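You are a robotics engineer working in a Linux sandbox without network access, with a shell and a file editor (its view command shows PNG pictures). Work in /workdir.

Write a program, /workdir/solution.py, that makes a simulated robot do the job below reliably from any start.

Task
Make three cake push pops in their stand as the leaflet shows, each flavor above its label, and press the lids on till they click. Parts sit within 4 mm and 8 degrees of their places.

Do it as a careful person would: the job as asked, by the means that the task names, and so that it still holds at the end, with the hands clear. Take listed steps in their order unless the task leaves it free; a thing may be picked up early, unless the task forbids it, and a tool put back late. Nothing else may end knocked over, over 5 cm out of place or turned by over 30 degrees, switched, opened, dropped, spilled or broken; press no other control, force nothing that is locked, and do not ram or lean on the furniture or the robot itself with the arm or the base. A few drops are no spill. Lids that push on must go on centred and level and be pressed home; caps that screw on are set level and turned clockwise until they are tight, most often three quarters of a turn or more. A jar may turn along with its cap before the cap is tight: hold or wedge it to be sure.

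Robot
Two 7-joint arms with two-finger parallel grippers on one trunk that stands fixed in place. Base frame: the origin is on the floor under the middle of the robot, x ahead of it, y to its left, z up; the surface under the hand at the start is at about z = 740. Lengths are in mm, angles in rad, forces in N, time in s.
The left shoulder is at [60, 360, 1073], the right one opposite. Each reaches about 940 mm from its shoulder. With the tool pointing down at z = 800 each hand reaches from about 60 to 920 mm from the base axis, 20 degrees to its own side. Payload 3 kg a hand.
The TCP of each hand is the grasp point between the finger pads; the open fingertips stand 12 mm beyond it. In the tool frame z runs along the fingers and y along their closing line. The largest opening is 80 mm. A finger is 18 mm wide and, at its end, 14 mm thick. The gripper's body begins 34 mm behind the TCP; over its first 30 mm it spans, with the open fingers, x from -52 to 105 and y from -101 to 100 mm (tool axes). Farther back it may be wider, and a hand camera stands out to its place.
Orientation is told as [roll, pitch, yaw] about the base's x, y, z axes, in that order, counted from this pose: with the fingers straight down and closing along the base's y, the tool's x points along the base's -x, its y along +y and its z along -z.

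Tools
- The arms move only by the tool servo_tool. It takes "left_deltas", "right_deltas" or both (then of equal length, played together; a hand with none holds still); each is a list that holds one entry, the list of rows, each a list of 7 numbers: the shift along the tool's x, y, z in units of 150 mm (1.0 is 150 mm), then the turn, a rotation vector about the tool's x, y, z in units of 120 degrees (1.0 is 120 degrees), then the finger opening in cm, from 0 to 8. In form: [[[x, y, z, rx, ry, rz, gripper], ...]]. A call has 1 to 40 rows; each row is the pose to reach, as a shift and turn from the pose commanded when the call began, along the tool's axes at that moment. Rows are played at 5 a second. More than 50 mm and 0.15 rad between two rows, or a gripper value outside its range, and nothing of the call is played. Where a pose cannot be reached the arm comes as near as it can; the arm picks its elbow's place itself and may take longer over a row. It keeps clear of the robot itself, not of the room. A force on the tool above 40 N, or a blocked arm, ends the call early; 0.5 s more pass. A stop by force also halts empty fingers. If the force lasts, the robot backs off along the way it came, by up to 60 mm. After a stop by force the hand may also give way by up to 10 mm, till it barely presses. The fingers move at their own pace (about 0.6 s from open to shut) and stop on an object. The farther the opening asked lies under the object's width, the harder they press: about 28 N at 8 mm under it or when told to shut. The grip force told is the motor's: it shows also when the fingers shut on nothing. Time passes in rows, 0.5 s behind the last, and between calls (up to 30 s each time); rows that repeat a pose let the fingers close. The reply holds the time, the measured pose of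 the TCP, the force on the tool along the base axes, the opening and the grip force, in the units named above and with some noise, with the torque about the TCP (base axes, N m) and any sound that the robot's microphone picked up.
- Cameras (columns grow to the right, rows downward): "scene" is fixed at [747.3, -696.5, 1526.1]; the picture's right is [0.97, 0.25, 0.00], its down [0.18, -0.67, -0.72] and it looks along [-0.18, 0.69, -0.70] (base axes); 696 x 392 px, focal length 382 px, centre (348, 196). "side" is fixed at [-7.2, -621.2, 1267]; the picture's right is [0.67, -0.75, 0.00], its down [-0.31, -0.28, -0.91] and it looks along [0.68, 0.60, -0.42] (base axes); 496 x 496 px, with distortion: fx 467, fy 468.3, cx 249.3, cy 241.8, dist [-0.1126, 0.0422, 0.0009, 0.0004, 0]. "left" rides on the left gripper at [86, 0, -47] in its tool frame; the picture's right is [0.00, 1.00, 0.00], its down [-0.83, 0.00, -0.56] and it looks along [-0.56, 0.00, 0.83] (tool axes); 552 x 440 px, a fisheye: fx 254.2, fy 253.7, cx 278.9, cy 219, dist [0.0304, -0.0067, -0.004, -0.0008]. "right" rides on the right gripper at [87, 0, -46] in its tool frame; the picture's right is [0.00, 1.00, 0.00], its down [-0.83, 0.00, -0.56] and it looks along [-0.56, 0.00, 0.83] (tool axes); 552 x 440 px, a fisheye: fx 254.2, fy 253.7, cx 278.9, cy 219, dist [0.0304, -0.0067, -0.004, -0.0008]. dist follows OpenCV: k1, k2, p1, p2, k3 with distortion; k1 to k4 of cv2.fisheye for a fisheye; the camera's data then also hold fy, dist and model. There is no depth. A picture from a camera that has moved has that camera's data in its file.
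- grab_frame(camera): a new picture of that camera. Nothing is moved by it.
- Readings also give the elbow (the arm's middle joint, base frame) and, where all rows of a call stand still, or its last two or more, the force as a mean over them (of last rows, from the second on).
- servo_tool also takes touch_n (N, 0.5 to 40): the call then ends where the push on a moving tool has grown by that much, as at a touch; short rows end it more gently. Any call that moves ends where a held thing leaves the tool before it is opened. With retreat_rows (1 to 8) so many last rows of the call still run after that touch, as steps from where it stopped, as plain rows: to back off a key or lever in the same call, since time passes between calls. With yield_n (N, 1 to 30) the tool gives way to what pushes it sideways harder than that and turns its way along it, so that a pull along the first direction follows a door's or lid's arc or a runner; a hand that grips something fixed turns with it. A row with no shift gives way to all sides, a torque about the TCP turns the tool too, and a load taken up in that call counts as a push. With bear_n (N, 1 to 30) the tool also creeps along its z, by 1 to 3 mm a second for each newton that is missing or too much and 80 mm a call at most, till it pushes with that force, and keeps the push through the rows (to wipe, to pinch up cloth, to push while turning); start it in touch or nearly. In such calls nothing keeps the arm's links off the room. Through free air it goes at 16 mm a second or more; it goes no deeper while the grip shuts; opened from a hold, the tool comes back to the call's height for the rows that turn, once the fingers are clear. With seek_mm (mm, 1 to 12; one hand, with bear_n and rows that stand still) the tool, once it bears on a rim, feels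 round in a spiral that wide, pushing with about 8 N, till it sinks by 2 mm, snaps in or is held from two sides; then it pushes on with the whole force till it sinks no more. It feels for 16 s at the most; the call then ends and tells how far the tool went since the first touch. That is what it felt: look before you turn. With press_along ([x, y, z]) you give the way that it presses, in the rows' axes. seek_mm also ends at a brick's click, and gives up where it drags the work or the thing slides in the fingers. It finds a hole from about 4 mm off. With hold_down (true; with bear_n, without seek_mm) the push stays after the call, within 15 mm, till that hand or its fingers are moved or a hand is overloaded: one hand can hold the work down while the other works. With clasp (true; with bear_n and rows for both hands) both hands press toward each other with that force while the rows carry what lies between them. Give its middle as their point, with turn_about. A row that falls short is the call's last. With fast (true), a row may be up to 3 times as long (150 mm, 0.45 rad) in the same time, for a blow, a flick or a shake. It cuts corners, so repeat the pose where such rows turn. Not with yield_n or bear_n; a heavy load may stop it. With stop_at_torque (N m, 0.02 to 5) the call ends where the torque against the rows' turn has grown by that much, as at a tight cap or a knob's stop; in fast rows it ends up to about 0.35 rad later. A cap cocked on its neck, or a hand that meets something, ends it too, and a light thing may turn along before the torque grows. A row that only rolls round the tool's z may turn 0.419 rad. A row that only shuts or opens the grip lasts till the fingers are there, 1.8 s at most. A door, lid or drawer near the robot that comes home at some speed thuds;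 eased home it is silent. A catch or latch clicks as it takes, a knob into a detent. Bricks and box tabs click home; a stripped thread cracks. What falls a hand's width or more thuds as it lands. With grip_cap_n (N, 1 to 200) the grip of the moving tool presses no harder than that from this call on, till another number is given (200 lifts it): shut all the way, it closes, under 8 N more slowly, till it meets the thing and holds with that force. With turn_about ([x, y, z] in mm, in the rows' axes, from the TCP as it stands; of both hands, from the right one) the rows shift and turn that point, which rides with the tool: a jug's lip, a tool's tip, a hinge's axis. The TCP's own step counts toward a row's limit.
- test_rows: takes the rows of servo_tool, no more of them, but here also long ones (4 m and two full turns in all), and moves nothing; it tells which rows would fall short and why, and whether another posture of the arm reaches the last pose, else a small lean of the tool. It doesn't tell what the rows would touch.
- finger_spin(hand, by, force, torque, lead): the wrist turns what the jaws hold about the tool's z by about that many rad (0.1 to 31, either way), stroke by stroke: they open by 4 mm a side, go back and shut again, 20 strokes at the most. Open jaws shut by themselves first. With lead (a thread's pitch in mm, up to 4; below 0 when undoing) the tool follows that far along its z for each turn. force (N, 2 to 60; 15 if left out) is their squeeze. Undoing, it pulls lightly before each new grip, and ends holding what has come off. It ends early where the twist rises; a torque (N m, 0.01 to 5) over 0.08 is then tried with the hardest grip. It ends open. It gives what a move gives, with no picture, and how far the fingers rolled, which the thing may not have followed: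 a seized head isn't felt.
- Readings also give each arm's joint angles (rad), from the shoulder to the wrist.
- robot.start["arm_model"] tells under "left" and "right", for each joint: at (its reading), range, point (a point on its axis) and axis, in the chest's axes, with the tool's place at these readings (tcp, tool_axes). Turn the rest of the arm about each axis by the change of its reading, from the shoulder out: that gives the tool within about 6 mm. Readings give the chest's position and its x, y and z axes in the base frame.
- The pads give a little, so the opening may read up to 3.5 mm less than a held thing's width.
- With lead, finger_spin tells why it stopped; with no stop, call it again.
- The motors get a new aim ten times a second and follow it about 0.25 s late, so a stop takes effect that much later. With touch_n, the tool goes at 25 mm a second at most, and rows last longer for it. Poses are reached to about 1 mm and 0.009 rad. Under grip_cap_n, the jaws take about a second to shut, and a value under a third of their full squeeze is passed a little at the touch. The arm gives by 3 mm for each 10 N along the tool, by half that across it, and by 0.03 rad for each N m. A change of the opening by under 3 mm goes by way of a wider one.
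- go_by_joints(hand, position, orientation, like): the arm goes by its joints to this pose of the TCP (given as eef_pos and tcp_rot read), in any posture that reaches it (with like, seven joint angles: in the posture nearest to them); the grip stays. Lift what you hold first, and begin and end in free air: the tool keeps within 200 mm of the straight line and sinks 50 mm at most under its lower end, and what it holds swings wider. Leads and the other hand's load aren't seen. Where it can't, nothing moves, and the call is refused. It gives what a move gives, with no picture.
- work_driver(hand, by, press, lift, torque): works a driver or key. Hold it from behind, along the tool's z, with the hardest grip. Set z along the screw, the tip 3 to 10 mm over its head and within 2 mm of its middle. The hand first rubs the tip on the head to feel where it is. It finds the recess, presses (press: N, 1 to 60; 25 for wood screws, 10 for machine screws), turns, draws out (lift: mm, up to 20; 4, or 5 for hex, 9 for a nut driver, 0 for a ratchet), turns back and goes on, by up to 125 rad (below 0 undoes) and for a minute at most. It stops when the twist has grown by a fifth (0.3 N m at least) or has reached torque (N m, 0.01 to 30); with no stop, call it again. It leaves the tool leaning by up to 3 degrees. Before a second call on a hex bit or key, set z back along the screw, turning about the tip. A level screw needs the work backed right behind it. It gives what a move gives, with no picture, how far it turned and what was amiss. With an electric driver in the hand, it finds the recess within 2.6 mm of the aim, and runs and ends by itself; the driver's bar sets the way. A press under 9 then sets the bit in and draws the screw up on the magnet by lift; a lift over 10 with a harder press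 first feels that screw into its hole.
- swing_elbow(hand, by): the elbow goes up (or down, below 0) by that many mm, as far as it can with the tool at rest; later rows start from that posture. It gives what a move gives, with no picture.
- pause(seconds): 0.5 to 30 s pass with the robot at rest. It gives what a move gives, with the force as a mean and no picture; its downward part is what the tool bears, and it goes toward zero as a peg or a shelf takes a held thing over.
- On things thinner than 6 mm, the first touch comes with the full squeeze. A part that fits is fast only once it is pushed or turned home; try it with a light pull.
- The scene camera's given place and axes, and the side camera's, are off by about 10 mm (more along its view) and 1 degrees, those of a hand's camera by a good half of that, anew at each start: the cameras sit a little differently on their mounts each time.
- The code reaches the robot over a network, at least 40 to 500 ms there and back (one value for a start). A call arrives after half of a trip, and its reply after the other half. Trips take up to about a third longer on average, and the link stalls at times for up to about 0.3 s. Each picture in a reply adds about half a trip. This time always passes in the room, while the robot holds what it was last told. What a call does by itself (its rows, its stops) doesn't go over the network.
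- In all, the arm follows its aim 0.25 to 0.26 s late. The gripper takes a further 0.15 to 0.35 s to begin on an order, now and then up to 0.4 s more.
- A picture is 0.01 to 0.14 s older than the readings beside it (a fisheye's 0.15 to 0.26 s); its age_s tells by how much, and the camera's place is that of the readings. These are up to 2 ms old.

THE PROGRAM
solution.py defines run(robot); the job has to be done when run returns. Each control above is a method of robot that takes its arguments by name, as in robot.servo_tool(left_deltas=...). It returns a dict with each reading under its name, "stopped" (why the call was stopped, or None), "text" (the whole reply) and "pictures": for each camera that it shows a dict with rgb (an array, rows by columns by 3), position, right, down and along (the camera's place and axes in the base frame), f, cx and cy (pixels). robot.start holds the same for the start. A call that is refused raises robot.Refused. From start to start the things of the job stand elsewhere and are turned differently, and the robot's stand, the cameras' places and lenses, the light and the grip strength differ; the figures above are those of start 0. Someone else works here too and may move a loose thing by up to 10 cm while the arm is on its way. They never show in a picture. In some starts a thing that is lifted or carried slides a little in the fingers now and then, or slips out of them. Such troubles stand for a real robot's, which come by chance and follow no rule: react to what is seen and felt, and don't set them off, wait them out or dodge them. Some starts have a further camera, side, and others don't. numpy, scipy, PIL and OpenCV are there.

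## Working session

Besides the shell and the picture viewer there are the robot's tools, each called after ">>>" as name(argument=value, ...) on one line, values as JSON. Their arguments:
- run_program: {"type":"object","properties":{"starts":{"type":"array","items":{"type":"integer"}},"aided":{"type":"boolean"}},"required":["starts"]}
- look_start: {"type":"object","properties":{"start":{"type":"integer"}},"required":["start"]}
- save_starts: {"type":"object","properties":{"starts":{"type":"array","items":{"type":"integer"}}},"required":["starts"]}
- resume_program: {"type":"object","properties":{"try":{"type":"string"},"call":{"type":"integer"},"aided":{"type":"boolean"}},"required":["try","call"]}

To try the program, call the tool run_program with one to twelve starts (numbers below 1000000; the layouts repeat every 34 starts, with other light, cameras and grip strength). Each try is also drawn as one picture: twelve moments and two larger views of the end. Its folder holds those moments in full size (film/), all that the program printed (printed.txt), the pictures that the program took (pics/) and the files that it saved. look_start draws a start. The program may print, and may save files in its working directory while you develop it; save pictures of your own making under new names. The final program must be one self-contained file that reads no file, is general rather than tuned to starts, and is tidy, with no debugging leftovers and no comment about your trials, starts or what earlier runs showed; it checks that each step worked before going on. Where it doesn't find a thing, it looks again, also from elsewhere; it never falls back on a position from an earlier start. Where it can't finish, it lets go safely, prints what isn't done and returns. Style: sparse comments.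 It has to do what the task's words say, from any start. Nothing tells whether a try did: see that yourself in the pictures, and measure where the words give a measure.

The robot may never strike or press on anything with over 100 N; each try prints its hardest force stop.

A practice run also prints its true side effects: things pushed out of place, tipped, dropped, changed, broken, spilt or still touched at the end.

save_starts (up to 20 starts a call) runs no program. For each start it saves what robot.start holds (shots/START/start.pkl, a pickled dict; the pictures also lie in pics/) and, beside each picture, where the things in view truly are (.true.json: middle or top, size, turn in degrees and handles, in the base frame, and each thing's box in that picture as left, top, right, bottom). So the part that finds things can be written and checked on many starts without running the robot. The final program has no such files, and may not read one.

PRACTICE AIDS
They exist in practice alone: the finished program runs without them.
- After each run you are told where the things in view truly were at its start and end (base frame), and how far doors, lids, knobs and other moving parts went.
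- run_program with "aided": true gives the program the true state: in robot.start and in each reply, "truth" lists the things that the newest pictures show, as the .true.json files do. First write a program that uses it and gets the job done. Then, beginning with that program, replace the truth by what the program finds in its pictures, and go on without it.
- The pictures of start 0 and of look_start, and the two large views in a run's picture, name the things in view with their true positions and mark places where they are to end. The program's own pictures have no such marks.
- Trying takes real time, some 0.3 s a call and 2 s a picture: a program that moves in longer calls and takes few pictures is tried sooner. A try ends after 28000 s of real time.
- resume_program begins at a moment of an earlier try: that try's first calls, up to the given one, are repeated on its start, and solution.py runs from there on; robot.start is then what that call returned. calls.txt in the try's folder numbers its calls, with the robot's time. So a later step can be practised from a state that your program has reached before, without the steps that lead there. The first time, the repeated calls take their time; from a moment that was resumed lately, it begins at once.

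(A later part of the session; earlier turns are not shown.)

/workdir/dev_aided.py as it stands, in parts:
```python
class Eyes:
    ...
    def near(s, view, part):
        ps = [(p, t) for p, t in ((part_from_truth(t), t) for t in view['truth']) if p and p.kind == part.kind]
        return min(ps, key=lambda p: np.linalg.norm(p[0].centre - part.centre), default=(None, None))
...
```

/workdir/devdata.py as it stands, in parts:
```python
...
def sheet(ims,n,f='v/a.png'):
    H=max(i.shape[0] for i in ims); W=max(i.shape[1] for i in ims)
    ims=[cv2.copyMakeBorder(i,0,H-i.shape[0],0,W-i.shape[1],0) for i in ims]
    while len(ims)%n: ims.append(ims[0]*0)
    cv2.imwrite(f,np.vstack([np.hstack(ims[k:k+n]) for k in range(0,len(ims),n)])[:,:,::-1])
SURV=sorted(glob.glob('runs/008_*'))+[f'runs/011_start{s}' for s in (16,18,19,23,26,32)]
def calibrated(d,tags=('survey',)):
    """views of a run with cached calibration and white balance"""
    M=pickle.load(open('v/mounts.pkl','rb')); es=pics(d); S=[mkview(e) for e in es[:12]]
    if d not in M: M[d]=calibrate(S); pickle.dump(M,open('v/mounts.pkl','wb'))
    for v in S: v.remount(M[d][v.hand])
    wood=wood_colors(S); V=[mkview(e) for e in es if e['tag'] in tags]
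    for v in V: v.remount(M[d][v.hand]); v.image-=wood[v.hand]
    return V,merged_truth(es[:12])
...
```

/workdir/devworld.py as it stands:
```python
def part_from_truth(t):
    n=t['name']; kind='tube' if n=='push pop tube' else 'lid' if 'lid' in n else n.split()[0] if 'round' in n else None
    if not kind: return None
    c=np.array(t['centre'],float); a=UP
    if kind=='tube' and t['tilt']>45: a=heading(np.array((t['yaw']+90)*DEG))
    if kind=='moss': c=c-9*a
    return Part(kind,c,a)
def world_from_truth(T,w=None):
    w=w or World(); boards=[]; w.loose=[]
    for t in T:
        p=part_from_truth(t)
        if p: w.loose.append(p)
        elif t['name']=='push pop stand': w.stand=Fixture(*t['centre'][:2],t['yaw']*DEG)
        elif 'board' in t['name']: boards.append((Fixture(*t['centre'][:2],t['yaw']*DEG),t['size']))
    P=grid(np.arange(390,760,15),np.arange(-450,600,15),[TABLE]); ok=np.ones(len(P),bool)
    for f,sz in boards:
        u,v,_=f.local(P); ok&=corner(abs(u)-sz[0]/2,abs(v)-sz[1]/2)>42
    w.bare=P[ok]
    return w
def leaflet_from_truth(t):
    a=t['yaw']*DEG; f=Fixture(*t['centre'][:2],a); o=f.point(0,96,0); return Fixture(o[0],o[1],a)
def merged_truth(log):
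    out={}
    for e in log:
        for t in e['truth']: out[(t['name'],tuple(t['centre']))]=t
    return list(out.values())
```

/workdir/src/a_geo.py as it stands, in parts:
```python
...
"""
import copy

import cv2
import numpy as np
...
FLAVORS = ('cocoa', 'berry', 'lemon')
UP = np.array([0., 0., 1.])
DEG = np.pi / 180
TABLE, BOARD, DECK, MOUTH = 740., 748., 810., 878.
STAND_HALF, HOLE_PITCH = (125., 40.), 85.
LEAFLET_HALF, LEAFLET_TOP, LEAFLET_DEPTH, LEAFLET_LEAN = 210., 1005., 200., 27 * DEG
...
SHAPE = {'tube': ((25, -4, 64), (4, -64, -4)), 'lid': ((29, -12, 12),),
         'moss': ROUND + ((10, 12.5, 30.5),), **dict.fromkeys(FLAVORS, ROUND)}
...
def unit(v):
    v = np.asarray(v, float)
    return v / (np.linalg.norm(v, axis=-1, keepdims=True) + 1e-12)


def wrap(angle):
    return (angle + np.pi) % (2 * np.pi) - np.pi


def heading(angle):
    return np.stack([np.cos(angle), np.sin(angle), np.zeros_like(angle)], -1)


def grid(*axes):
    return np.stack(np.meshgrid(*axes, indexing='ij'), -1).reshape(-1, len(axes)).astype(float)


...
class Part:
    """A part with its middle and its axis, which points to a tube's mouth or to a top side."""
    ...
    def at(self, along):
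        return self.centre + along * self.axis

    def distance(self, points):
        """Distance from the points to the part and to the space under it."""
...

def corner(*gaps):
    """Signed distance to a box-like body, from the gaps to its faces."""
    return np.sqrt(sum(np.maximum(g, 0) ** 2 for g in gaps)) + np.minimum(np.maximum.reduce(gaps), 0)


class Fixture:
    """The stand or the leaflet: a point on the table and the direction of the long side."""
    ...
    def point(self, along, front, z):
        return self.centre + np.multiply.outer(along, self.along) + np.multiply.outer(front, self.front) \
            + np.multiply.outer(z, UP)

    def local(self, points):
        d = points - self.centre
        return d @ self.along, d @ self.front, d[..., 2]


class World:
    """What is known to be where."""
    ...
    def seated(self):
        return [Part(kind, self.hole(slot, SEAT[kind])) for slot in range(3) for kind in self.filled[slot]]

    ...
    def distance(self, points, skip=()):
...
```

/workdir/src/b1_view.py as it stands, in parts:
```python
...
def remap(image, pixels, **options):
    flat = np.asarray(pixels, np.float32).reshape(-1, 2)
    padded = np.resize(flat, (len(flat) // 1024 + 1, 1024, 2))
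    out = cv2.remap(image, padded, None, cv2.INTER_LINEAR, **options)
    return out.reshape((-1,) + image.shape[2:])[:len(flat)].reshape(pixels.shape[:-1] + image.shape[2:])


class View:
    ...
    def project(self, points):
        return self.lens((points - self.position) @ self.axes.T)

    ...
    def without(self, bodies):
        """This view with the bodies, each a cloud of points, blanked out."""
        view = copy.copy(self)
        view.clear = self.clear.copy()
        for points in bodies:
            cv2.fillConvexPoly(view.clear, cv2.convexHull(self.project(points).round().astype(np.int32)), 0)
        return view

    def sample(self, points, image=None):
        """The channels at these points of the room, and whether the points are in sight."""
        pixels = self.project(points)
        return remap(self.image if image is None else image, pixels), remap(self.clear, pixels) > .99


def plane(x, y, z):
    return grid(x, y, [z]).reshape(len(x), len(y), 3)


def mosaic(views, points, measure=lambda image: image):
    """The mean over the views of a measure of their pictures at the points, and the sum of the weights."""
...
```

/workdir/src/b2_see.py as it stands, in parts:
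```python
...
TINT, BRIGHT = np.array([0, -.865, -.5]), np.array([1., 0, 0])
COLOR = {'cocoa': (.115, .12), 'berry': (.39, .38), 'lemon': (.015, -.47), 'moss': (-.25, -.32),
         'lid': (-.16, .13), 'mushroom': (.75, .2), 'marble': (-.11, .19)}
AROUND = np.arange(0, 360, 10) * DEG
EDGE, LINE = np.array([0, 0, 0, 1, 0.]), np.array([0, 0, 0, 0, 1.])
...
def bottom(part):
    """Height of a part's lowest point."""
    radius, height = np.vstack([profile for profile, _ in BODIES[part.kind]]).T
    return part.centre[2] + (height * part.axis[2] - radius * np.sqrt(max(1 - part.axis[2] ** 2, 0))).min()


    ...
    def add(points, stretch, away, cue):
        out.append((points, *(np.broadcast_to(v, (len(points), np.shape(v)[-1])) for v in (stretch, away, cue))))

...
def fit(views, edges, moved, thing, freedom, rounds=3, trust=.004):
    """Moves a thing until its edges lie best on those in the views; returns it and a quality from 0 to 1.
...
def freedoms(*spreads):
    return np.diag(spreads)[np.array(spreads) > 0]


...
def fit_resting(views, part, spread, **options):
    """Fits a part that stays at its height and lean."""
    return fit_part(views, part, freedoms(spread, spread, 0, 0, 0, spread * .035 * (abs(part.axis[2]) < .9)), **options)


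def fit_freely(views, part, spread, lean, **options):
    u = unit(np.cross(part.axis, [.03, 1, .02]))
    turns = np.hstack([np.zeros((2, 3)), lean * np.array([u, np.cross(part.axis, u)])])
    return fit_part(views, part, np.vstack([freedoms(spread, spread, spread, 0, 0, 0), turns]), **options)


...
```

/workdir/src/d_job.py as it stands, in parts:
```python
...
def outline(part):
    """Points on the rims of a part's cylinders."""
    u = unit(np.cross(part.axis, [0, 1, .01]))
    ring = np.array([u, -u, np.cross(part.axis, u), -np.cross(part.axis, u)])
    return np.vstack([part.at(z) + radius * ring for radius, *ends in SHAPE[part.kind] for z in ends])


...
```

View /workdir/v/a.png

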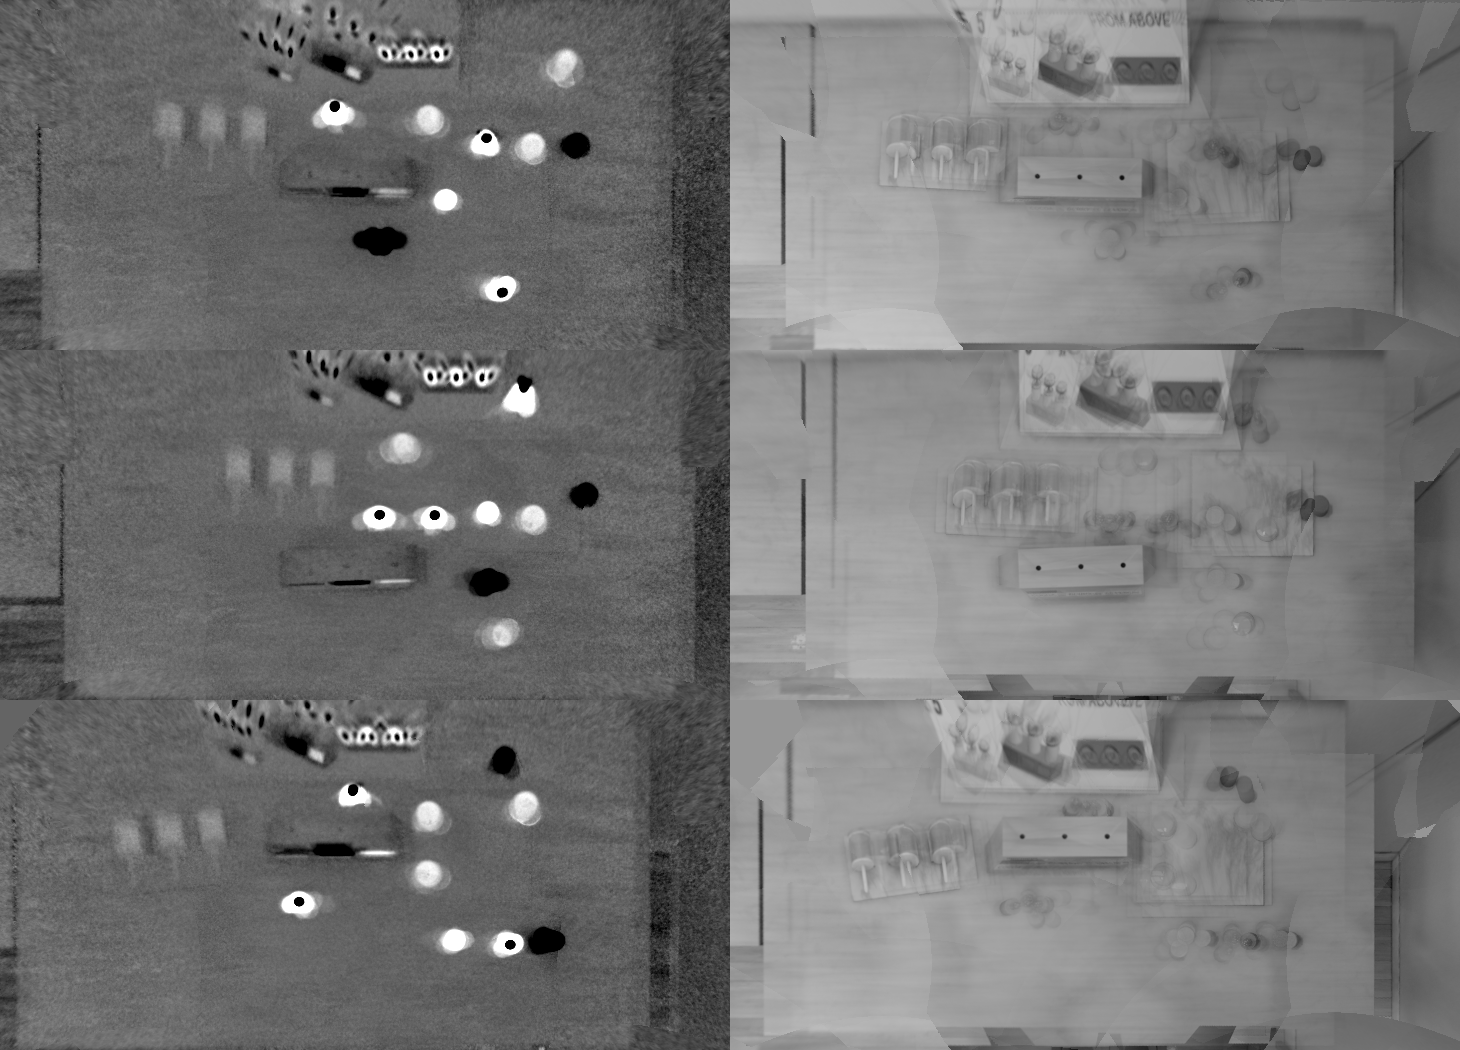

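```bash
cd /workdir && cat > src/b3_eyes.py <<'E'


# ---------------------------------------------------------------- finding things

CELL = 2.
MAP_X, MAP_Y = np.arange(280, 1000, CELL), np.arange(-700, 760, CELL)
PALE = np.array([.25, -.5, .85])


def blur(image, sigma):
    return cv2.GaussianBlur(image.astype(np.float32), (0, 0), sigma)


def likeness(kind):
    """A measure from 0 to 1 of how much each pixel looks like this kind of thing."""
    def measure(image):
        image = blur(image, 2 if kind == 'tube' else 1)
        if kind in CLEAR_TINT:
            middle, spread = CLEAR_TINT[kind]
            return np.exp(-((image @ TINT - middle) / spread) ** 2) * (image[..., 2] > -.03)
        color = np.array(COLOR[kind])
        return np.exp(-((image[..., 1:] - color) ** 2).sum(-1) / (.04 + .2 * np.linalg.norm(color)) ** 2)
    return measure


def sweep(layers, angles):
    """Turns templates over their maps; gives the best response at each cell and its angle.

    A layer is a map and a list of rectangles: from, to, least and most distance to the side, weight.
    """
    best, turn = -np.inf, 0
    for angle in angles:
        response = 0
        for image, boxes in layers:
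            size = np.abs(np.array(boxes)[:, :4]).max() // CELL + 8
            u, v, _ = Fixture(0, 0, angle).local(plane(*[CELL * np.arange(-size, size + 1)] * 2, 0))
            masks = [(np.clip(.5 - corner(a - u, u - b, c - v, v - d) / CELL, 0, 1), w) for a, b, c, d, w in boxes]
            response = response + cv2.filter2D(image, -1, sum(m * w / m.sum() for m, w in masks), borderType=cv2.BORDER_REPLICATE)
        best, turn = np.maximum(best, response), np.where(response > best, angle, turn)
    return best, turn


def peaks(response, least, apart):
    """Cells of the local maxima, the highest first."""
    top = (response == ndimage.maximum_filter(response, int(2 * apart / CELL) + 1)) & (response > least)
    return sorted(zip(*np.nonzero(top)), key=lambda cell: -response[cell])


def nearest_views(views, point, count):
    seeing = [view for view in views if view.sample(point[None])[1][0]]
    return sorted(seeing, key=lambda view: np.linalg.norm(view.position - point))[:count]


def find_stand(views):
    """The stand, by its three dark holes, and the flavors on its labels."""
    deck = plane(MAP_X, MAP_Y, DECK)
    bright = mosaic(views, deck)[0][..., 0]
    dark = blur(bright, 4) - blur(bright, 1.2)
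    spots = np.array([deck[cell] for cell in peaks(dark, .03, 8)[:80]]).reshape(-1, 3)
    rows = [(remap(dark, (np.linspace(a, b, 3) - deck[0, 0])[:, 1::-1] / CELL).min(), a, b)
            for i, a in enumerate(spots) for b in spots[:i] if abs(np.linalg.norm(b - a) - 2 * HOLE_PITCH) < 6]
    depth, a, b = max(rows, key=lambda row: row[0], default=(0, 0, 0))
    if depth < .08:
        return None, None
    stand = Fixture(*(a + b)[:2] / 2, np.arctan2(*(b - a)[1::-1]))
    stand = fit(nearest_views(views, (a + b) / 2, 6), hole_edges, moved_fixture, stand, freedoms(2, 2, 0, 0, 0, .02))[0]
    readings = []
    for side in (stand, Fixture(*stand.centre[:2], stand.angle + np.pi)):
        facing = [view for view in views if side.local(view.position)[1] > STAND_HALF[1] + 40]
        u, z = np.meshgrid(np.linspace(-32, 32, 22), np.linspace(760, 796, 13))
        points = side.point(np.add.outer([-HOLE_PITCH, 0, HOLE_PITCH], u.ravel()), STAND_HALF[1], z.ravel())
        if facing:
            share = {kind: mosaic(facing, points, likeness(kind))[0].mean(1) for kind in FLAVORS}
            readings += [(min(share[kind][slot] for slot, kind in enumerate(order)), side, order)
                         for order in itertools.permutations(FLAVORS)]
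    share, stand, labels = max(readings, key=lambda reading: reading[0], default=(0, 0, 0))
    note('stand', depth, share)
    return (stand, labels) if share > .02 else (None, None)


def find_leaflet(views):
    """The leaflet, by the pale edge of its foot."""
    floor = plane(MAP_X, MAP_Y, TABLE + 1)
    pale = mosaic(views, floor, lambda image: np.clip(image @ PALE, 0, .25))[0]
    edge = [(-205, 205, 2, 10, 1), (-205, 205, -10, -2, -1)]
    ends = [(a, b, c, d, -.4 * w) for a, b in ((-250, -215), (215, 250)) for *_, c, d, w in edge]
    response, turn = sweep([(pale, edge + ends)], np.arange(-120, -59, 2) * DEG)
    fits = [fit(nearest_views(views, floor[cell], 6), leaflet_edges, moved_fixture, Fixture(*floor[cell][:2], turn[cell]),
                freedoms(4, 10, 0, 0, 0, .02)) for cell in peaks(response, .03, 40)[:3]]
    leaflet, quality = max(fits, key=lambda found: found[1], default=(None, 0))
    note('leaflet', quality)
    return leaflet if quality > .3 else None


def find_boards(views, world):
    """The marble boards as fixtures with their half sizes, and points of the bare table."""
    floor = plane(MAP_X, MAP_Y, BOARD - 2)
    colors, weights = mosaic(views, floor)
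    seen = weights > .05
    marble = (np.linalg.norm(colors[..., 1:] - COLOR['marble'], axis=-1) < .1) & seen
    wood = (np.linalg.norm(colors[..., 1:], axis=-1) < .09) & seen
    table = np.zeros(wood.shape, np.uint8)
    labels = ndimage.label(ndimage.binary_opening(wood, iterations=5))[0]
    whole = labels == np.bincount(labels[labels > 0]).argmax()
    cv2.fillConvexPoly(table, cv2.convexHull(cv2.findNonZero(whole.astype(np.uint8))), 1)
    disc = cv2.getStructuringElement(cv2.MORPH_ELLIPSE, (37, 37))
    marble = cv2.morphologyEx((marble & (table > 0)).astype(np.uint8), cv2.MORPH_CLOSE, disc[::3, ::3])
    marble = cv2.morphologyEx(ndimage.binary_fill_holes(marble).astype(np.uint8), cv2.MORPH_OPEN, disc)
    boards = []
    for contour in cv2.findContours(marble, cv2.RETR_EXTERNAL, cv2.CHAIN_APPROX_SIMPLE)[0]:
        centre, size, angle = cv2.minAreaRect(floor[contour[:, 0, 1], contour[:, 0, 0], :2].astype(np.float32))
        boards.append((Fixture(*centre, angle * DEG), np.array(size) / 2))
    inside = ndimage.distance_transform_edt(np.pad(table, 1))[1:-1, 1:-1] * CELL
    return boards, inside


def resting(kind, spot, axis, floor):
    part = Part(kind, spot, axis)
    part.centre[2] += floor - bottom(part)
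    return part


def examine(views, kind, spot, azimuth=0):
    """The pose of a part of this kind near the spot that fits the views best, and how well."""
    views = nearest_views(views, spot, 4)
    if not views:
        return None, 0

    def best(axes, floors, **options):
        return max((fit_resting(views, resting(kind, spot, axis, floor), 7, **options) for axis in axes for floor in floors),
                   key=lambda found: found[1])

    if kind == 'tube':
        spot = spot - 30 * heading(azimuth)
        part, quality = best([heading(azimuth)], (TABLE, BOARD))
    else:
        part, quality = best([UP], (TABLE, BOARD))
    if kind != 'tube' and quality < SURE[kind]:
        turns = heading(np.arange(0, 180 if kind in FLAVORS else 360, 30) * DEG)
        axes = [-UP] if kind == 'lid' else [np.cos(t * DEG) * UP + np.sin(t * DEG) * turn
                                            for t in ((90, 129) if kind == 'moss' else (90,)) for turn in turns]
        other, score = fit_freely(views, best(axes, [TABLE + 4], rounds=2)[0], 4, .1)
        if score > quality + .08:
            part, quality = other, score
    free, score = fit_freely(views, part, 3, .15)
    if score > quality + .08 or (score > quality + .02 and free.axis @ part.axis < np.cos(6 * DEG)):
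        part, quality = free, score
    return part, quality


def detect(views, kind, count, near=None, known=()):
    """Up to count parts of a kind, anywhere or near a point, other than the known ones."""
    x, y = (MAP_X, MAP_Y) if near is None else (c + np.arange(-170, 171, CELL) for c in near[:2])
    floor = plane(x, y, 769 if kind == 'tube' else 758)
    like = mosaic(views, floor, likeness(kind))[0]
    if kind == 'tube':
        pale = mosaic(views, floor, lambda image: np.clip(
            (blur(image, 1) - blur(image, 6)) @ (PALE + [.5, 0, 0] + 2 * TINT), -.1, .1))[0]
        cup = [(-30, 30, -20, 20, 1), (-30, 30, 30, 38, -.3), (-30, 30, -38, -30, -.3), (-90, -48, 10, 25, -.2), (-90, -48, -25, -10, -.2)]
        stick = [(-90, -45, -3, 3, 3), (-90, -45, 7, 12, -1.5), (-90, -45, -12, -7, -1.5)]
        response, turn = sweep([(like, cup), (pale, stick)], np.arange(0, 360, 6) * DEG)
    else:
        response, turn = blur(like, 11 / CELL), 0 * like
    found = []
    for cell in peaks(response, .2, 22)[:count + len(known) + 4]:
        if any(part.distance(floor[cell][None])[0] < 0 for part in [*known, *found]):
            continue
        part, quality = examine(views, kind, floor[cell], turn[cell])
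        note('candidate', kind, floor[cell], response[cell], quality)
        if quality > LIKELY[kind] and all(np.linalg.norm(part.centre - other.centre) > 25 for other in [*known, *found]):
            found.append(part)
        if len(found) == count:
            break
    return found


def screens(world):
    """Clouds of points on the fixtures, and on what stands in the stand."""
    bodies = [world.stand.point(*grid([u, u + 50], [-42, 0, 42], [TABLE + 3, DECK]).T) for u in range(-125, 125, 50)]
    for u, z in grid(np.arange(-210, 210, 60), np.arange(TABLE, LEAFLET_TOP, 53)):
        along, height = grid([u - 3, u + 63], [z, z + 55]).T
        bodies.append(world.leaflet.point(along, 2 - (height - TABLE) * np.tan(LEAFLET_LEAN), height))
    return bodies + [outline(part) for part in world.seated() if part.kind in ('tube', 'lid')]
E
python3 - <<'E'
s=open('/workdir/src/a_geo.py').read()
s=s.replace("import copy\n","import copy\nimport itertools\n")
s=s.replace('''def corner(*gaps):''','''def outline(part, count=12):
    """Points on the rims of a part's cylinders."""
    u = unit(np.cross(part.axis, [0, 1, .01]))
    ring = heading(np.arange(count) * 2 * np.pi / count) @ [u, np.cross(part.axis, u), part.axis]
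    return np.vstack([part.at(z) + radius * ring for radius, *ends in SHAPE[part.kind] for z in ends])


def corner(*gaps):''')
open('/workdir/src/a_geo.py','w').write(s)
s=open('/workdir/src/b2_see.py').read()
s=s.replace("AROUND = np","CLEAR_TINT = {'tube': (.033, .02), 'lid': (.078, .03)}\n# Qualities of a fit over which a part is taken to be there, and to stand upright.\nLIKELY = {'tube': .33, 'lid': .33, **dict.fromkeys(FLAVORS + ('moss',), .33)}\nSURE = {'lid': .42, **dict.fromkeys(FLAVORS + ('moss',), .52)}\nAROUND = np")
open('/workdir/src/b2_see.py','w').write(s)
s=open('/workdir/src/b1_view.py').read()
s=s.replace("remap(self.image if image is None else image, pixels)","remap(self.image if image is None else image.astype(np.float32), pixels)")
open('/workdir/src/b1_view.py','w').write(s)
E
cat > t_sur.py <<'E'
exec(open('devdata.py').read())
N=[]
def note(*a): N.append(a)
ims=[]
for d in SURV[int(sys.argv[1])::int(sys.argv[2])]:
    V,T=calibrated(d); t0=time.time(); N.clear(); W=world_from_truth(T); w=World()
    w.stand,labels=find_stand(V); w.leaflet=find_leaflet(V)
    L=[leaflet_from_truth(t) for t in T if 'leaflet' in t['name']]
    print(d,'stand',(w.stand.centre-W.stand.centre)[:2],round(wrap(w.stand.angle-W.stand.angle)/DEG,1),labels,np.array(N[0][1:]),'leaflet',round(N[1][1],2),L and ((w.leaflet.centre-L[0].centre)[:2],round(wrap(w.leaflet.angle-L[0].angle)/DEG,1)),round(time.time()-t0,1))
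    V=[v.without(screens(w)) for v in V]
    boards,inside=find_boards(V,w)
    print('  boards',[(f.centre[:2].round(),(2*h).round()) for f,h in boards],[t['centre'][:2] for t in T if 'board' in t['name']])
    out=''
    for kind in ('tube','lid','moss')+FLAVORS:
        N.clear(); found=detect(V,kind,1 if kind in FLAVORS else 3); w.loose+=found
        errs=[min((np.linalg.norm(p.centre-q.centre),np.arccos(min(1,p.axis@q.axis))/DEG) for q in W.loose if q.kind==kind) for p in found]
        out+=' %s '%kind+','.join('%.1f/%.0f'%e for e in errs)+' ['+' '.join('%.2f:%.2f'%n[3:] for n in N)+']'
    print('  ',out,round(time.time()-t0,1))
E
OMP_NUM_THREADS=1 python3 t_sur.py 0 6
```

```text
Traceback (most recent call last):
  File "/workdir/t_sur.py", line 9, in <module>
    print(d,'stand',(w.stand.centre-W.stand.centre)[:2],round(wrap(w.stand.angle-W.stand.angle)/DEG,1),labels,np.array(N[0][1:]),'leaflet',round(N[1][1],2),L and ((w.leaflet.centre-L[0].centre)[:2],round(wrap(w.leaflet.angle-L[0].angle)/DEG,1)),round(time.time()-t0,1))
                     ^^^^^^^^^^^^^^
AttributeError: 'NoneType' object has no attribute 'centre'
```

```bash
cd /workdir && cat > t_dbg.py <<'E'
exec(open('devdata.py').read())
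def note(*a): print(a)
V,T=calibrated(SURV[0]); W=world_from_truth(T)
print(find_stand(V))
s=W.stand; ims=[]
for v in V:
    if s.local(v.position)[1]>80:
        u,z=np.meshgrid(np.arange(-130,130,.5),np.arange(815,735,-.5))
        P=s.point(u,40+0*u,z); ims.append(remap(v.rgb,v.project(P)))
        c,ok=v.sample(s.point(np.array([-85-30,-30,85-30.]),40,np.full(3,775.))); print(c.ravel(),ok)
sheet(ims,2)
E
python3 t_dbg.py
```

```text
('stand', np.float32(0.50402373), np.float32(0.01939547))
(None, None)
[ 0.    0.    0.    0.    0.    0.   -0.24  0.    0.04] [False False  True]
[0. 0. 0. 0. 0. 0. 0. 0. 0.] [False False False]
[-0.31  0.    0.01 -0.31 -0.02  0.03 -0.31 -0.01  0.02] [ True  True  True]
[-0.27  0.    0.02 -0.25 -0.02  0.03 -0.24 -0.01  0.03] [ True  True  True]
[-0.3  -0.02  0.04 -0.44 -0.02  0.1  -0.44 -0.01  0.04] [ True  True  True]
[-0.26 -0.01  0.04 -0.31 -0.02  0.04 -0.35 -0.01  0.03] [ True  True  True]
[-0.24 -0.02  0.06 -0.32  0.04  0.08 -0.38  0.   -0.03] [ True  True  True]
[-0.37 -0.04  0.07 -0.42  0.01  0.05 -0.38  0.04  0.02] [ True  True  True]
```

View /workdir/v/a.png

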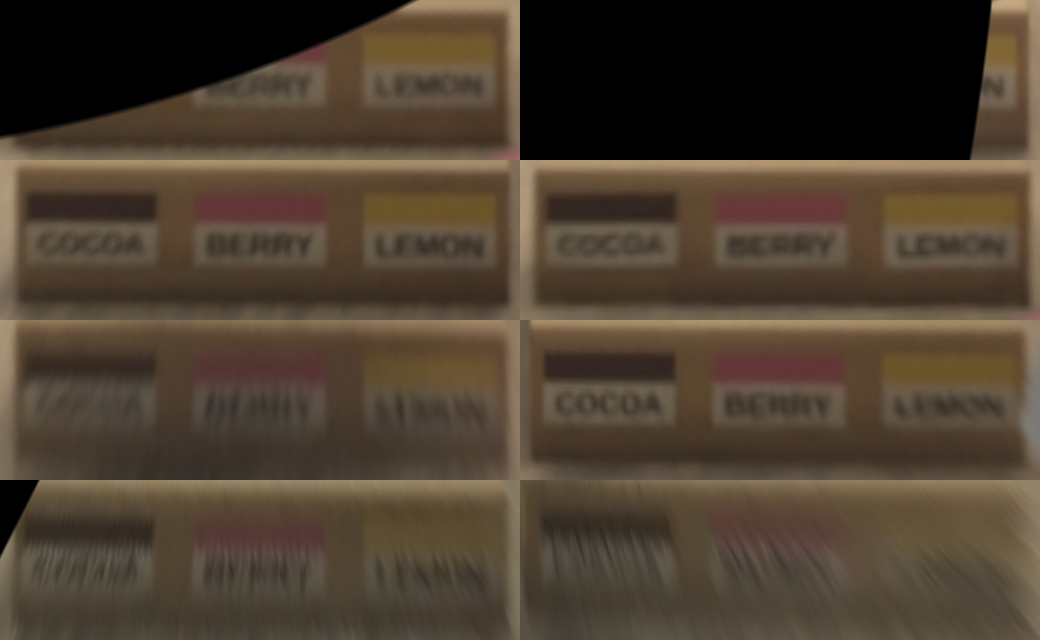

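```bash
cd /workdir && python3 - <<'E'
s=open('/workdir/src/b3_eyes.py').read()
a=s.index("        facing = [view for view in views if side.local"); b=s.index("def find_leaflet")
s=s[:a]+'''        facing = [view for view in views if side.local(view.position)[1] > .45 * (view.position[2] - DECK) + STAND_HALF[1]]
        u, z = grid(np.linspace(-26, 26, 14), np.linspace(788, 795, 4)).T
        if facing:
            bands = side.point(np.add.outer([-HOLE_PITCH, 0, HOLE_PITCH], u), STAND_HALF[1], z)
            colors = np.median(mosaic(facing, bands)[0], 1)[:, 1:]
            readings += [(np.linalg.norm(colors - [COLOR[kind] for kind in order]), side, order)
                         for order in itertools.permutations(FLAVORS)]
    mismatch, stand, labels = min(readings, key=lambda reading: reading[0], default=(1, 0, 0))
    note('stand', depth, mismatch)
    return (stand, labels) if mismatch < .5 else (None, None)


'''+s[b:]
open('/workdir/src/b3_eyes.py','w').write(s)
E
OMP_NUM_THREADS=1 python3 t_sur.py 0 6
```

```text
Traceback (most recent call last):
  File "/workdir/t_sur.py", line 9, in <module>
    print(d,'stand',(w.stand.centre-W.stand.centre)[:2],round(wrap(w.stand.angle-W.stand.angle)/DEG,1),labels,np.array(N[0][1:]),'leaflet',round(N[1][1],2),L and ((w.leaflet.centre-L[0].centre)[:2],round(wrap(w.leaflet.angle-L[0].angle)/DEG,1)),round(time.time()-t0,1))
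                                                                                                                                                                    ^^^^^^^^^^^^^^^^
AttributeError: 'NoneType' object has no attribute 'centre'
```

```bash
cd /workdir && cat > t_dbg.py <<'E'
exec(open('devdata.py').read())
def note(*a): print(a)
ims=[]
for d in SURV[0:18:6]:
    V,T=calibrated(d); W=world_from_truth(T)
    print(find_stand(V)[1],find_leaflet(V),[leaflet_from_truth(t).centre for t in T if 'leaflet' in t['name']])
    floor = plane(MAP_X, MAP_Y, TABLE + 1)
    pale = mosaic(V, floor, lambda image: np.clip(image @ PALE, 0, .25))[0]
    edge = [(-205, 205, 2, 10, 1), (-205, 205, -10, -2, -1)]
    ends = [(a, b, c, d, -.4 * w) for a, b in ((-250, -215), (215, 250)) for *_, c, d, w in edge]
    response, turn = sweep([(pale, edge + ends)], np.arange(-120, -59, 2) * DEG)
    ims+=[np.dstack([np.clip(m*1000,0,255).astype(np.uint8)[::-1,::-1]]*3) for m in (pale,response)]
sheet(ims,2)
E
python3 t_dbg.py
```

```text
('stand', np.float32(0.50402373), np.float64(0.19256740881526288))
('leaflet', np.float64(0.08550884456441102))
('cocoa', 'berry', 'lemon') None [array([815.06, 111.35,   0.  ])]
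('stand', np.float32(0.5995027), np.float64(0.19806832174366634))
('leaflet', np.float64(0.10390770435780847))
('cocoa', 'berry', 'lemon') None [array([864.06, 189.35,   0.  ])]
('stand', np.float32(0.47144562), np.float64(0.17090388868002937))
('leaflet', np.float64(0.17914350488114147))
('cocoa', 'berry', 'lemon') None [array([834.01, 253.32,   0.  ])]
```

View /workdir/v/a.png

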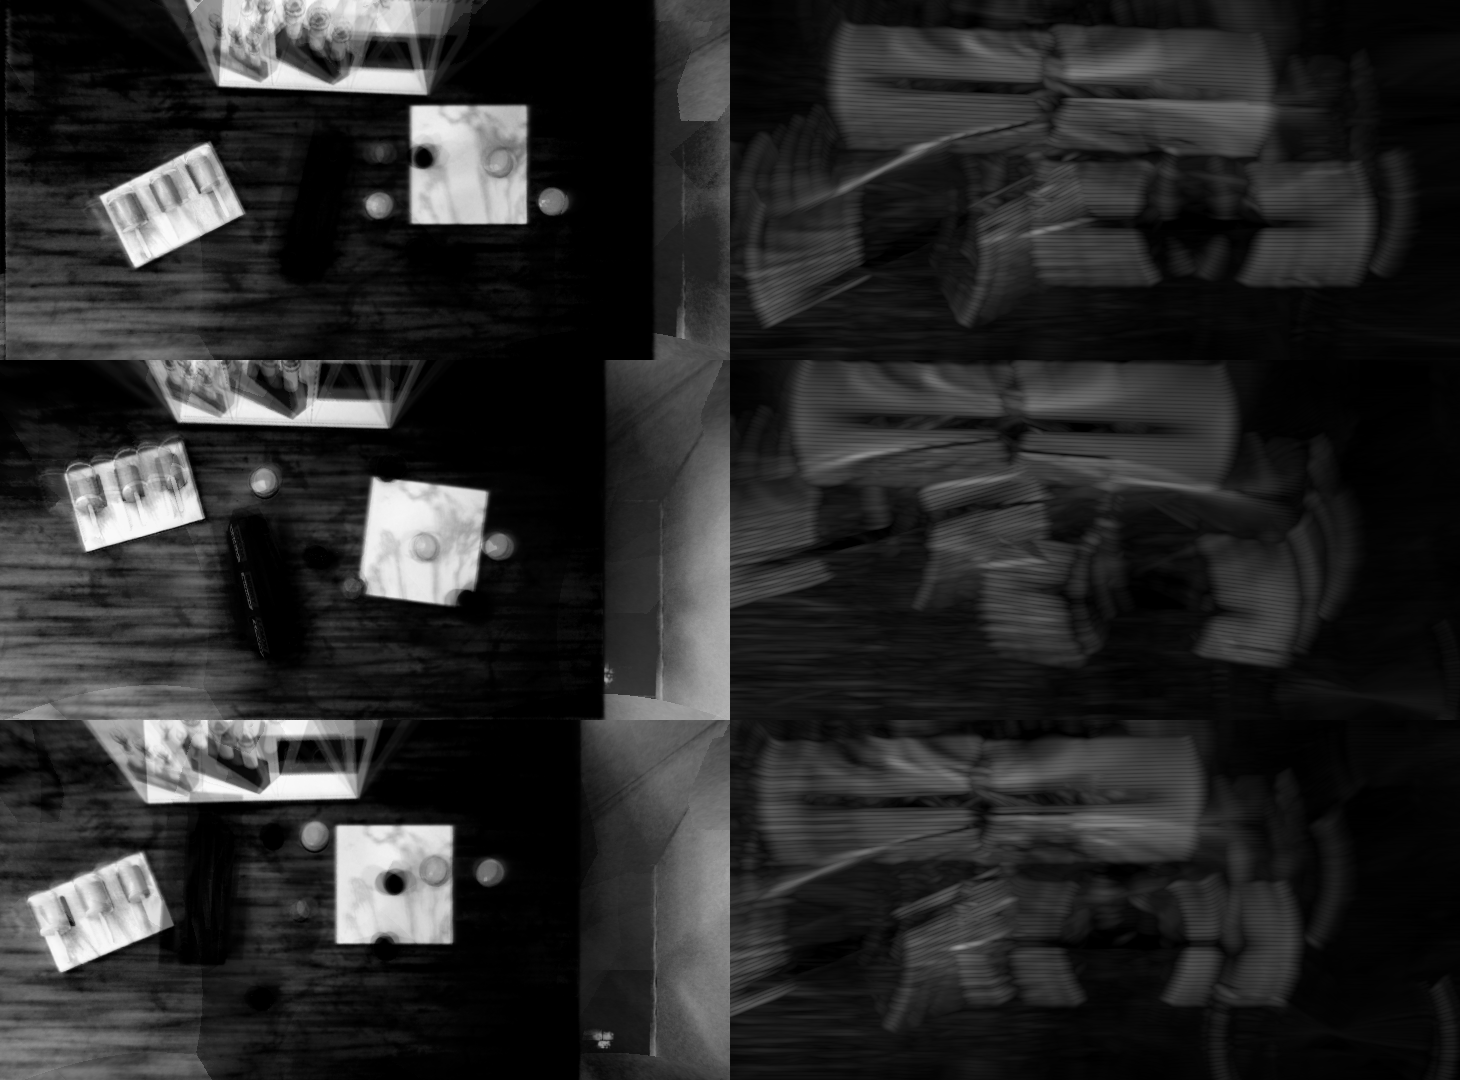

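```bash
cd /workdir && python3 - <<'E'
s=open('/workdir/src/b3_eyes.py').read()
s=s.replace("edge = [(-205, 205, 2, 10, 1), (-205, 205, -10, -2, -1)]","edge = [(-205, 205, 2, 10, -1), (-205, 205, -10, -2, 1)]")
s=s.replace("PALE = np.array([.25, -.5, .85])","PALE = np.array([0, -.5, .85])").replace("(PALE + [.5, 0, 0] + 2 * TINT)","(PALE + .75 * BRIGHT + 2 * TINT)")
open('/workdir/src/b3_eyes.py','w').write(s)
E
export OMP_NUM_THREADS=1; python3 t_sur.py 0 2 > v/o0.txt 2>&1 & python3 t_sur.py 1 2 > v/o1.txt 2>&1; wait; cat v/o0.txt v/o1.txt | sed 's/np.float64//g; s/array//g'
```

```text
runs/008_start0 stand [-0.86  0.11] -0.2 ('cocoa', 'berry', 'lemon') [0.5  0.19] leaflet 0.69 (([1.06, 0.78]), (-0.3)) 2.7
  boards [(([954., -51.]), ([ 88., 106.])), (([ 667., -181.]), ([238., 234.])), (([587., 415.]), ([161., 250.]))] [[668.0, -180.0], [589.0, 413.0]]
    tube 1.5/0,2.3/0,2.2/1 [0.95:0.52 0.83:0.46 0.80:0.47] lid 1.4/0,1.9/0,1.0/0 [0.90:0.50 0.77:0.48 0.72:0.55] moss 1.2/0,1.4/0,1.1/0 [0.68:0.65 0.63:0.66 0.52:0.71] cocoa 1.4/0 [0.73:0.66] berry 1.2/0 [0.80:0.75] lemon 1.5/0 [0.81:0.70] 15.8
runs/008_start10 stand [ 1. -1.] -0.2 ('cocoa', 'berry', 'lemon') [0.55 0.22] leaflet 0.68 (([ 2.22, -0.24]), (-0.2)) 2.7
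  boards [(([953.,  87.]), ([90., 82.])), (([668., -30.]), ([232., 232.])), (([583., 539.]), ([252., 161.]))] [[583.0, 536.0], [668.0, -30.0]]
    tube 0.3/0,0.3/0,0.5/0 [0.72:0.47 0.69:0.45 0.60:0.46] lid 0.7/0,0.6/0,0.6/0 [0.92:0.55 0.89:0.51 0.78:0.58] moss 0.7/0,1.0/0,1.1/0 [0.64:0.68 0.53:0.72 0.47:0.73] cocoa 0.8/0 [0.75:0.70] berry 1.1/0 [0.79:0.78] lemon 0.5/0 [0.81:0.72] 15.6
runs/008_start2 stand [-0.14  0.67] -0.4 ('cocoa', 'berry', 'lemon') [0.48 0.18] leaflet 0.69 (([1.78, 0.79]), (0.3)) 2.8
  boards [(([657., 326.]), ([249., 162.])), (([ 677., -229.]), ([234., 250.]))] [[668.0, -230.0], [657.0, 324.0]]
    tube 1.3/0,0.9/0,1.1/1 [0.78:0.50 0.76:0.48 0.69:0.47] lid 0.9/0,1.1/0,0.2/0 [0.88:0.57 0.83:0.57 0.66:0.53] moss 1.1/0,0.9/0,0.8/0 [0.57:0.71 0.49:0.74 0.46:0.71] cocoa 0.6/0 [0.78:0.70] berry 1.0/0 [0.79:0.76] lemon 1.0/0 [0.80:0.74] 16.8
runs/008_start4 stand [-0.61  0.54] -0.4 ('cocoa', 'berry', 'lemon') [0.6 0.2] leaflet 0.67 (([ 2.8 , -0.22]), (0.4)) 3.2
  boards [(([972.,  18.]), ([52., 84.])), (([724., 490.]), ([163., 248.])), (([632., -94.]), ([249., 235.]))] [[633.0, -87.0], [724.0, 488.0]]
    tube 1.4/1,2.8/0,1.1/1 [0.68:0.49 0.63:0.45 0.60:0.42] lid 1.0/0,1.5/0,0.6/0 [0.83:0.51 0.69:0.59 0.65:0.49] moss 0.6/0,1.0/0,1.3/0 [0.68:0.67 0.63:0.67 0.47:0.72] cocoa 1.0/18 [0.72:0.70] berry 0.9/20 [0.79:0.76] lemon 1.1/0 [0.78:0.72] 18.9
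runs/008_start6 stand [-1.  1.] -0.7 ('cocoa', 'berry', 'lemon') [0.55 0.18] leaflet 0.71 (([1.71, 0.77]), (0.1)) 3.1
  boards [(([ 726., -278.]), ([251., 238.])), (([590., 298.]), ([252., 161.]))] [[718.0, -280.0], [590.0, 295.0]]
    tube 1.5/1,1.2/1,1.8/1 [0.73:0.50 0.70:0.49 0.62:0.48] lid 1.6/12,2.1/13,0.8/0 [0.86:0.61 0.82:0.62 0.70:0.51] moss 1.4/0,2.4/11,1.6/0 [0.72:0.69 0.69:0.68 0.61:0.69] cocoa 0.6/0 [0.75:0.72] berry 0.9/0 [0.83:0.75] lemon 0.8/0 [0.81:0.73] 19.1
runs/008_start8 stand [0. 0.] -0.2 ('cocoa', 'berry', 'lemon') [0.5 0.2] leaflet 0.7 (([ 2.24, -0.04]), (0.1)) 3.0
  boards [(([680., 261.]), ([247., 161.])), (([ 665., -332.]), ([235., 235.]))] [[665.0, -332.0], [680.0, 261.0]]
    tube 1.2/0,1.4/0,1.0/0 [0.90:0.50 0.88:0.50 0.86:0.51] lid 1.4/11,1.0/0,0.7/0 [0.87:0.59 0.83:0.59 0.82:0.59] moss 1.0/0,0.7/0,1.2/0 [0.51:0.72 0.47:0.72 0.46:0.68] cocoa 0.9/15 [0.79:0.70] berry 0.9/0 [0.77:0.74] lemon 0.8/0 [0.83:0.72] 18.3
runs/011_start16 stand [ 0.18 -0.82] 0.4 ('cocoa', 'berry', 'lemon') [0.47 0.17] leaflet 0.64 (([ 1.83, -0.88]), (0.4)) 3.3
  boards [(([980.,  82.]), ([36., 72.])), (([668., -29.]), ([234., 232.])), (([614., 556.]), ([163., 252.]))] [[613.0, 554.0], [668.0, -30.0]]
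    tube 0.9/0,0.5/1,0.5/1 [0.90:0.51 0.84:0.45 0.81:0.47] lid 0.6/0,0.2/0,1.1/0 [0.91:0.51 0.83:0.58 0.78:0.52] moss 0.9/0,1.4/0,1.0/0 [0.67:0.69 0.58:0.70 0.50:0.70] cocoa 2.0/12 [0.76:0.65] berry 0.9/0 [0.80:0.76] lemon 0.5/0 [0.79:0.72] 18.2
runs/011_start19 stand [-1.  0.] -0.3 ('cocoa', 'berry', 'lemon') [0.52 0.16] leaflet 0.55 (([0.78, 0.66]), (-0.3)) 3.0
  boards [(([889.,  54.]), ([ 99., 102.])), (([ 683., -164.]), ([257., 236.])), (([623., 426.]), ([248., 162.]))] [[685.0, -154.0], [624.0, 424.0]]
    tube 0.9/0,1.1/0,1.6/0 [0.87:0.50 0.74:0.49 0.70:0.47] lid 1.7/0,2.1/7,1.2/0 [0.79:0.56 0.78:0.50 0.64:0.51] moss 1.0/0,0.8/0,1.2/0 [0.52:0.71 0.49:0.71 0.47:0.73] cocoa 0.7/0 [0.74:0.72] berry 1.1/0 [0.79:0.74] lemon 0.9/0 [0.78:0.72] 16.6
runs/011_start26 stand [0. 0.] 0.0 ('cocoa', 'berry', 'lemon') [0.45 0.21] leaflet 0.69 (([2.37, 0.42]), (0.3)) 2.9
  boards [(([707., 417.]), ([164., 248.])), (([ 719., -186.]), ([248., 234.]))] [[718.0, -180.0], [707.0, 415.0]]
    tube 1.5/1,0.8/1,1.6/1 [0.86:0.45 0.83:0.49 0.79:0.46] lid 0.8/0,1.2/0,1.0/0 [0.92:0.59 0.87:0.55 0.84:0.52] moss 0.6/0,1.3/0,0.8/0 [0.56:0.65 0.45:0.72 0.45:0.69] cocoa 2.5/0 [0.81:0.70] berry 1.0/0 [0.80:0.75] lemon 1.4/0 [0.81:0.72] 18.8
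runs/008_start1 stand [-1.03 -0.71] -0.0 ('cocoa', 'berry', 'lemon') [0.53 0.16] leaflet 0.7 (([ 1.  , -0.85]), (0.0)) 2.7
  boards [(([724., 337.]), ([247., 163.])), (([ 674., -219.]), ([235., 237.]))] [[675.0, -220.0], [724.0, 338.0]]
    tube 1.2/0,0.9/1,1.4/1 [0.88:0.49 0.84:0.49 0.77:0.48] lid 1.5/0,1.4/13,2.6/0 [0.90:0.47 0.88:0.57 0.78:0.54] moss 1.6/0,0.7/0,0.9/0 [0.60:0.66 0.51:0.69 0.51:0.66] cocoa 1.1/0 [0.77:0.67] berry 1.1/0 [0.79:0.71] lemon 0.7/0 [0.77:0.71] 15.6
runs/008_start11 stand [0. 0.] -0.6 ('cocoa', 'berry', 'lemon') [0.57 0.19] leaflet 0.66 (([2.41, 0.22]), (-0.1)) 2.7
  boards [(([668., 285.]), ([162., 249.])), (([ 669., -329.]), ([234., 234.]))] [[668.0, -330.0], [668.0, 284.0]]
    tube 0.8/1,0.7/1,0.9/1 [0.87:0.50 0.86:0.52 0.82:0.53] lid 1.0/0,1.4/0,1.0/0 [0.93:0.53 0.82:0.57 0.74:0.53] moss 0.5/0,0.6/0,0.7/0 [0.57:0.69 0.55:0.72 0.47:0.71] cocoa 0.6/0 [0.74:0.71] berry 1.1/0 [0.80:0.73] lemon 0.9/0 [0.83:0.72] 16.0
runs/008_start3 stand [0. 1.] -0.3 ('cocoa', 'berry', 'lemon') [0.49 0.18] leaflet 0.67 (([1.36, 0.36]), (0.5)) 2.8
  boards [(([ 669., -229.]), ([234., 234.])), (([605., 358.]), ([252., 162.]))] [[668.0, -230.0], [605.0, 355.0]]
    tube 0.9/0,1.8/0,0.8/1 [0.86:0.46 0.84:0.48 0.84:0.48] lid 1.4/0,1.4/0,1.4/0 [0.90:0.49 0.88:0.47 0.79:0.53] moss 0.9/0,1.2/0,1.1/0 [0.59:0.66 0.57:0.68 0.53:0.71] cocoa 0.8/0 [0.77:0.69] berry 0.7/0 [0.81:0.75] lemon 1.0/0 [0.81:0.71] 16.9
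runs/008_start5 stand [-0.19  0.32] -0.0 ('cocoa', 'berry', 'lemon') [0.54 0.23] leaflet 0.68 (([ 1.66, -1.05]), (0.4)) 3.2
  boards [(([734., 200.]), ([246., 164.])), (([ 717., -281.]), ([234., 234.]))] [[718.0, -280.0], [733.0, 200.0]]
    tube 0.6/1,0.9/1,0.7/1 [0.87:0.50 0.86:0.54 0.83:0.50] lid 1.2/0,0.9/0,0.7/0 [0.88:0.48 0.83:0.59 0.75:0.53] moss 0.6/0,0.6/0,0.8/0 [0.68:0.66 0.51:0.71 0.48:0.72] cocoa 1.7/8 [0.78:0.66] berry 1.1/0 [0.81:0.75] lemon 0.5/0 [0.79:0.72] 18.7
runs/008_start7 stand [ 0.53 -0.1 ] -0.0 ('cocoa', 'berry', 'lemon') [0.56 0.14] leaflet 0.69 (([ 3.21, -1.18]), (0.1)) 3.0
  boards [(([972., -16.]), ([52., 76.])), (([ 680., -139.]), ([236., 235.])), (([619., 459.]), ([247., 161.]))] [[618.0, 459.0], [680.0, -138.0]]
    tube 1.1/0,1.8/1,1.4/1 [0.83:0.50 0.80:0.49 0.79:0.49] lid 0.5/0,0.4/0,0.5/0 [0.91:0.54 0.78:0.49 0.75:0.52] moss 1.2/0,1.3/0,0.8/0 [0.52:0.69 0.42:0.72 0.42:0.73] cocoa 1.9/0 [0.72:0.70] berry 0.5/0 [0.81:0.75] lemon 1.4/13 [0.78:0.66] 18.6
runs/008_start9 stand [0.38 0.55] -0.4 ('cocoa', 'berry', 'lemon') [0.53 0.14] leaflet 0.67 (([2.01, 1.14]), (-0.0)) 3.0
  boards [(([ 707., -229.]), ([258., 234.])), (([671., 354.]), ([250., 161.]))] [[718.0, -230.0], [670.0, 352.0]]
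    tube 1.2/0,1.9/1,0.9/0 [0.88:0.49 0.82:0.50 0.80:0.52] lid 1.4/0,1.4/0,3.5/13 [0.81:0.59 0.81:0.57 0.79:0.51] moss 0.6/0,1.0/0,0.8/0 [0.67:0.69 0.64:0.68 0.49:0.71] cocoa 0.9/0 [0.80:0.70] berry 1.0/0 [0.80:0.74] lemon 1.2/0 [0.81:0.71] 18.0
runs/011_start18 stand [1. 0.] 0.5 ('cocoa', 'berry', 'lemon') [0.54 0.18] leaflet 0.65 (([ 2.6 , -1.53]), (0.3)) 3.5
  boards [(([957.,  48.]), ([ 82., 108.])), (([668., -75.]), ([246., 232.])), (([571., 506.]), ([162., 247.]))] [[570.0, 506.0], [668.0, -80.0]]
    tube 0.6/2,0.8/1,0.4/2 [0.87:0.45 0.84:0.46 0.79:0.45] lid 1.0/0,0.6/0,1.4/0 [0.86:0.50 0.84:0.56 0.76:0.54] moss 1.0/0,1.1/0,1.5/0 [0.68:0.69 0.59:0.67 0.59:0.68] cocoa 1.2/0 [0.71:0.70] berry 1.5/0 [0.80:0.74] lemon 1.0/0 [0.79:0.72] 18.8
runs/011_start23 stand [-0.89  0.56] -0.0 ('cocoa', 'berry', 'lemon') [0.53 0.18] leaflet 0.69 (([ 1.43, -1.03]), (0.4)) 2.9
  boards [(([661., 267.]), ([245., 161.])), (([ 667., -321.]), ([250., 234.]))] [[668.0, -330.0], [661.0, 268.0]]
    tube 1.5/0,1.5/0,1.1/0 [0.74:0.49 0.74:0.46 0.74:0.52] lid 3.2/0,1.8/12,0.4/0 [0.75:0.54 0.74:0.56 0.62:0.53] moss 1.3/0,1.4/0,1.0/0 [0.56:0.69 0.54:0.68 0.45:0.69] cocoa 1.3/0 [0.79:0.68] berry 1.1/0 [0.81:0.73] lemon 1.3/0 [0.82:0.71] 16.4
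runs/011_start32 stand [0. 0.] -0.0 ('cocoa', 'berry', 'lemon') [0.55 0.16] leaflet 0.7 (([ 2.52, -0.18]), (0.0)) 2.9
  boards [(([722., 296.]), ([163., 249.])), (([ 703., -290.]), ([235., 246.]))] [[704.0, -295.0], [721.0, 294.0]]
    tube 0.6/0,1.5/0,0.9/0 [0.84:0.52 0.83:0.50 0.81:0.49] lid 0.7/0,0.5/0,0.3/0 [0.90:0.51 0.83:0.51 0.81:0.57] moss 0.6/0,0.5/0,0.8/0 [0.67:0.67 0.61:0.68 0.44:0.73] cocoa 0.7/0 [0.68:0.71] berry 1.0/0 [0.80:0.77] lemon 0.5/0 [0.79:0.70] 19.0
```

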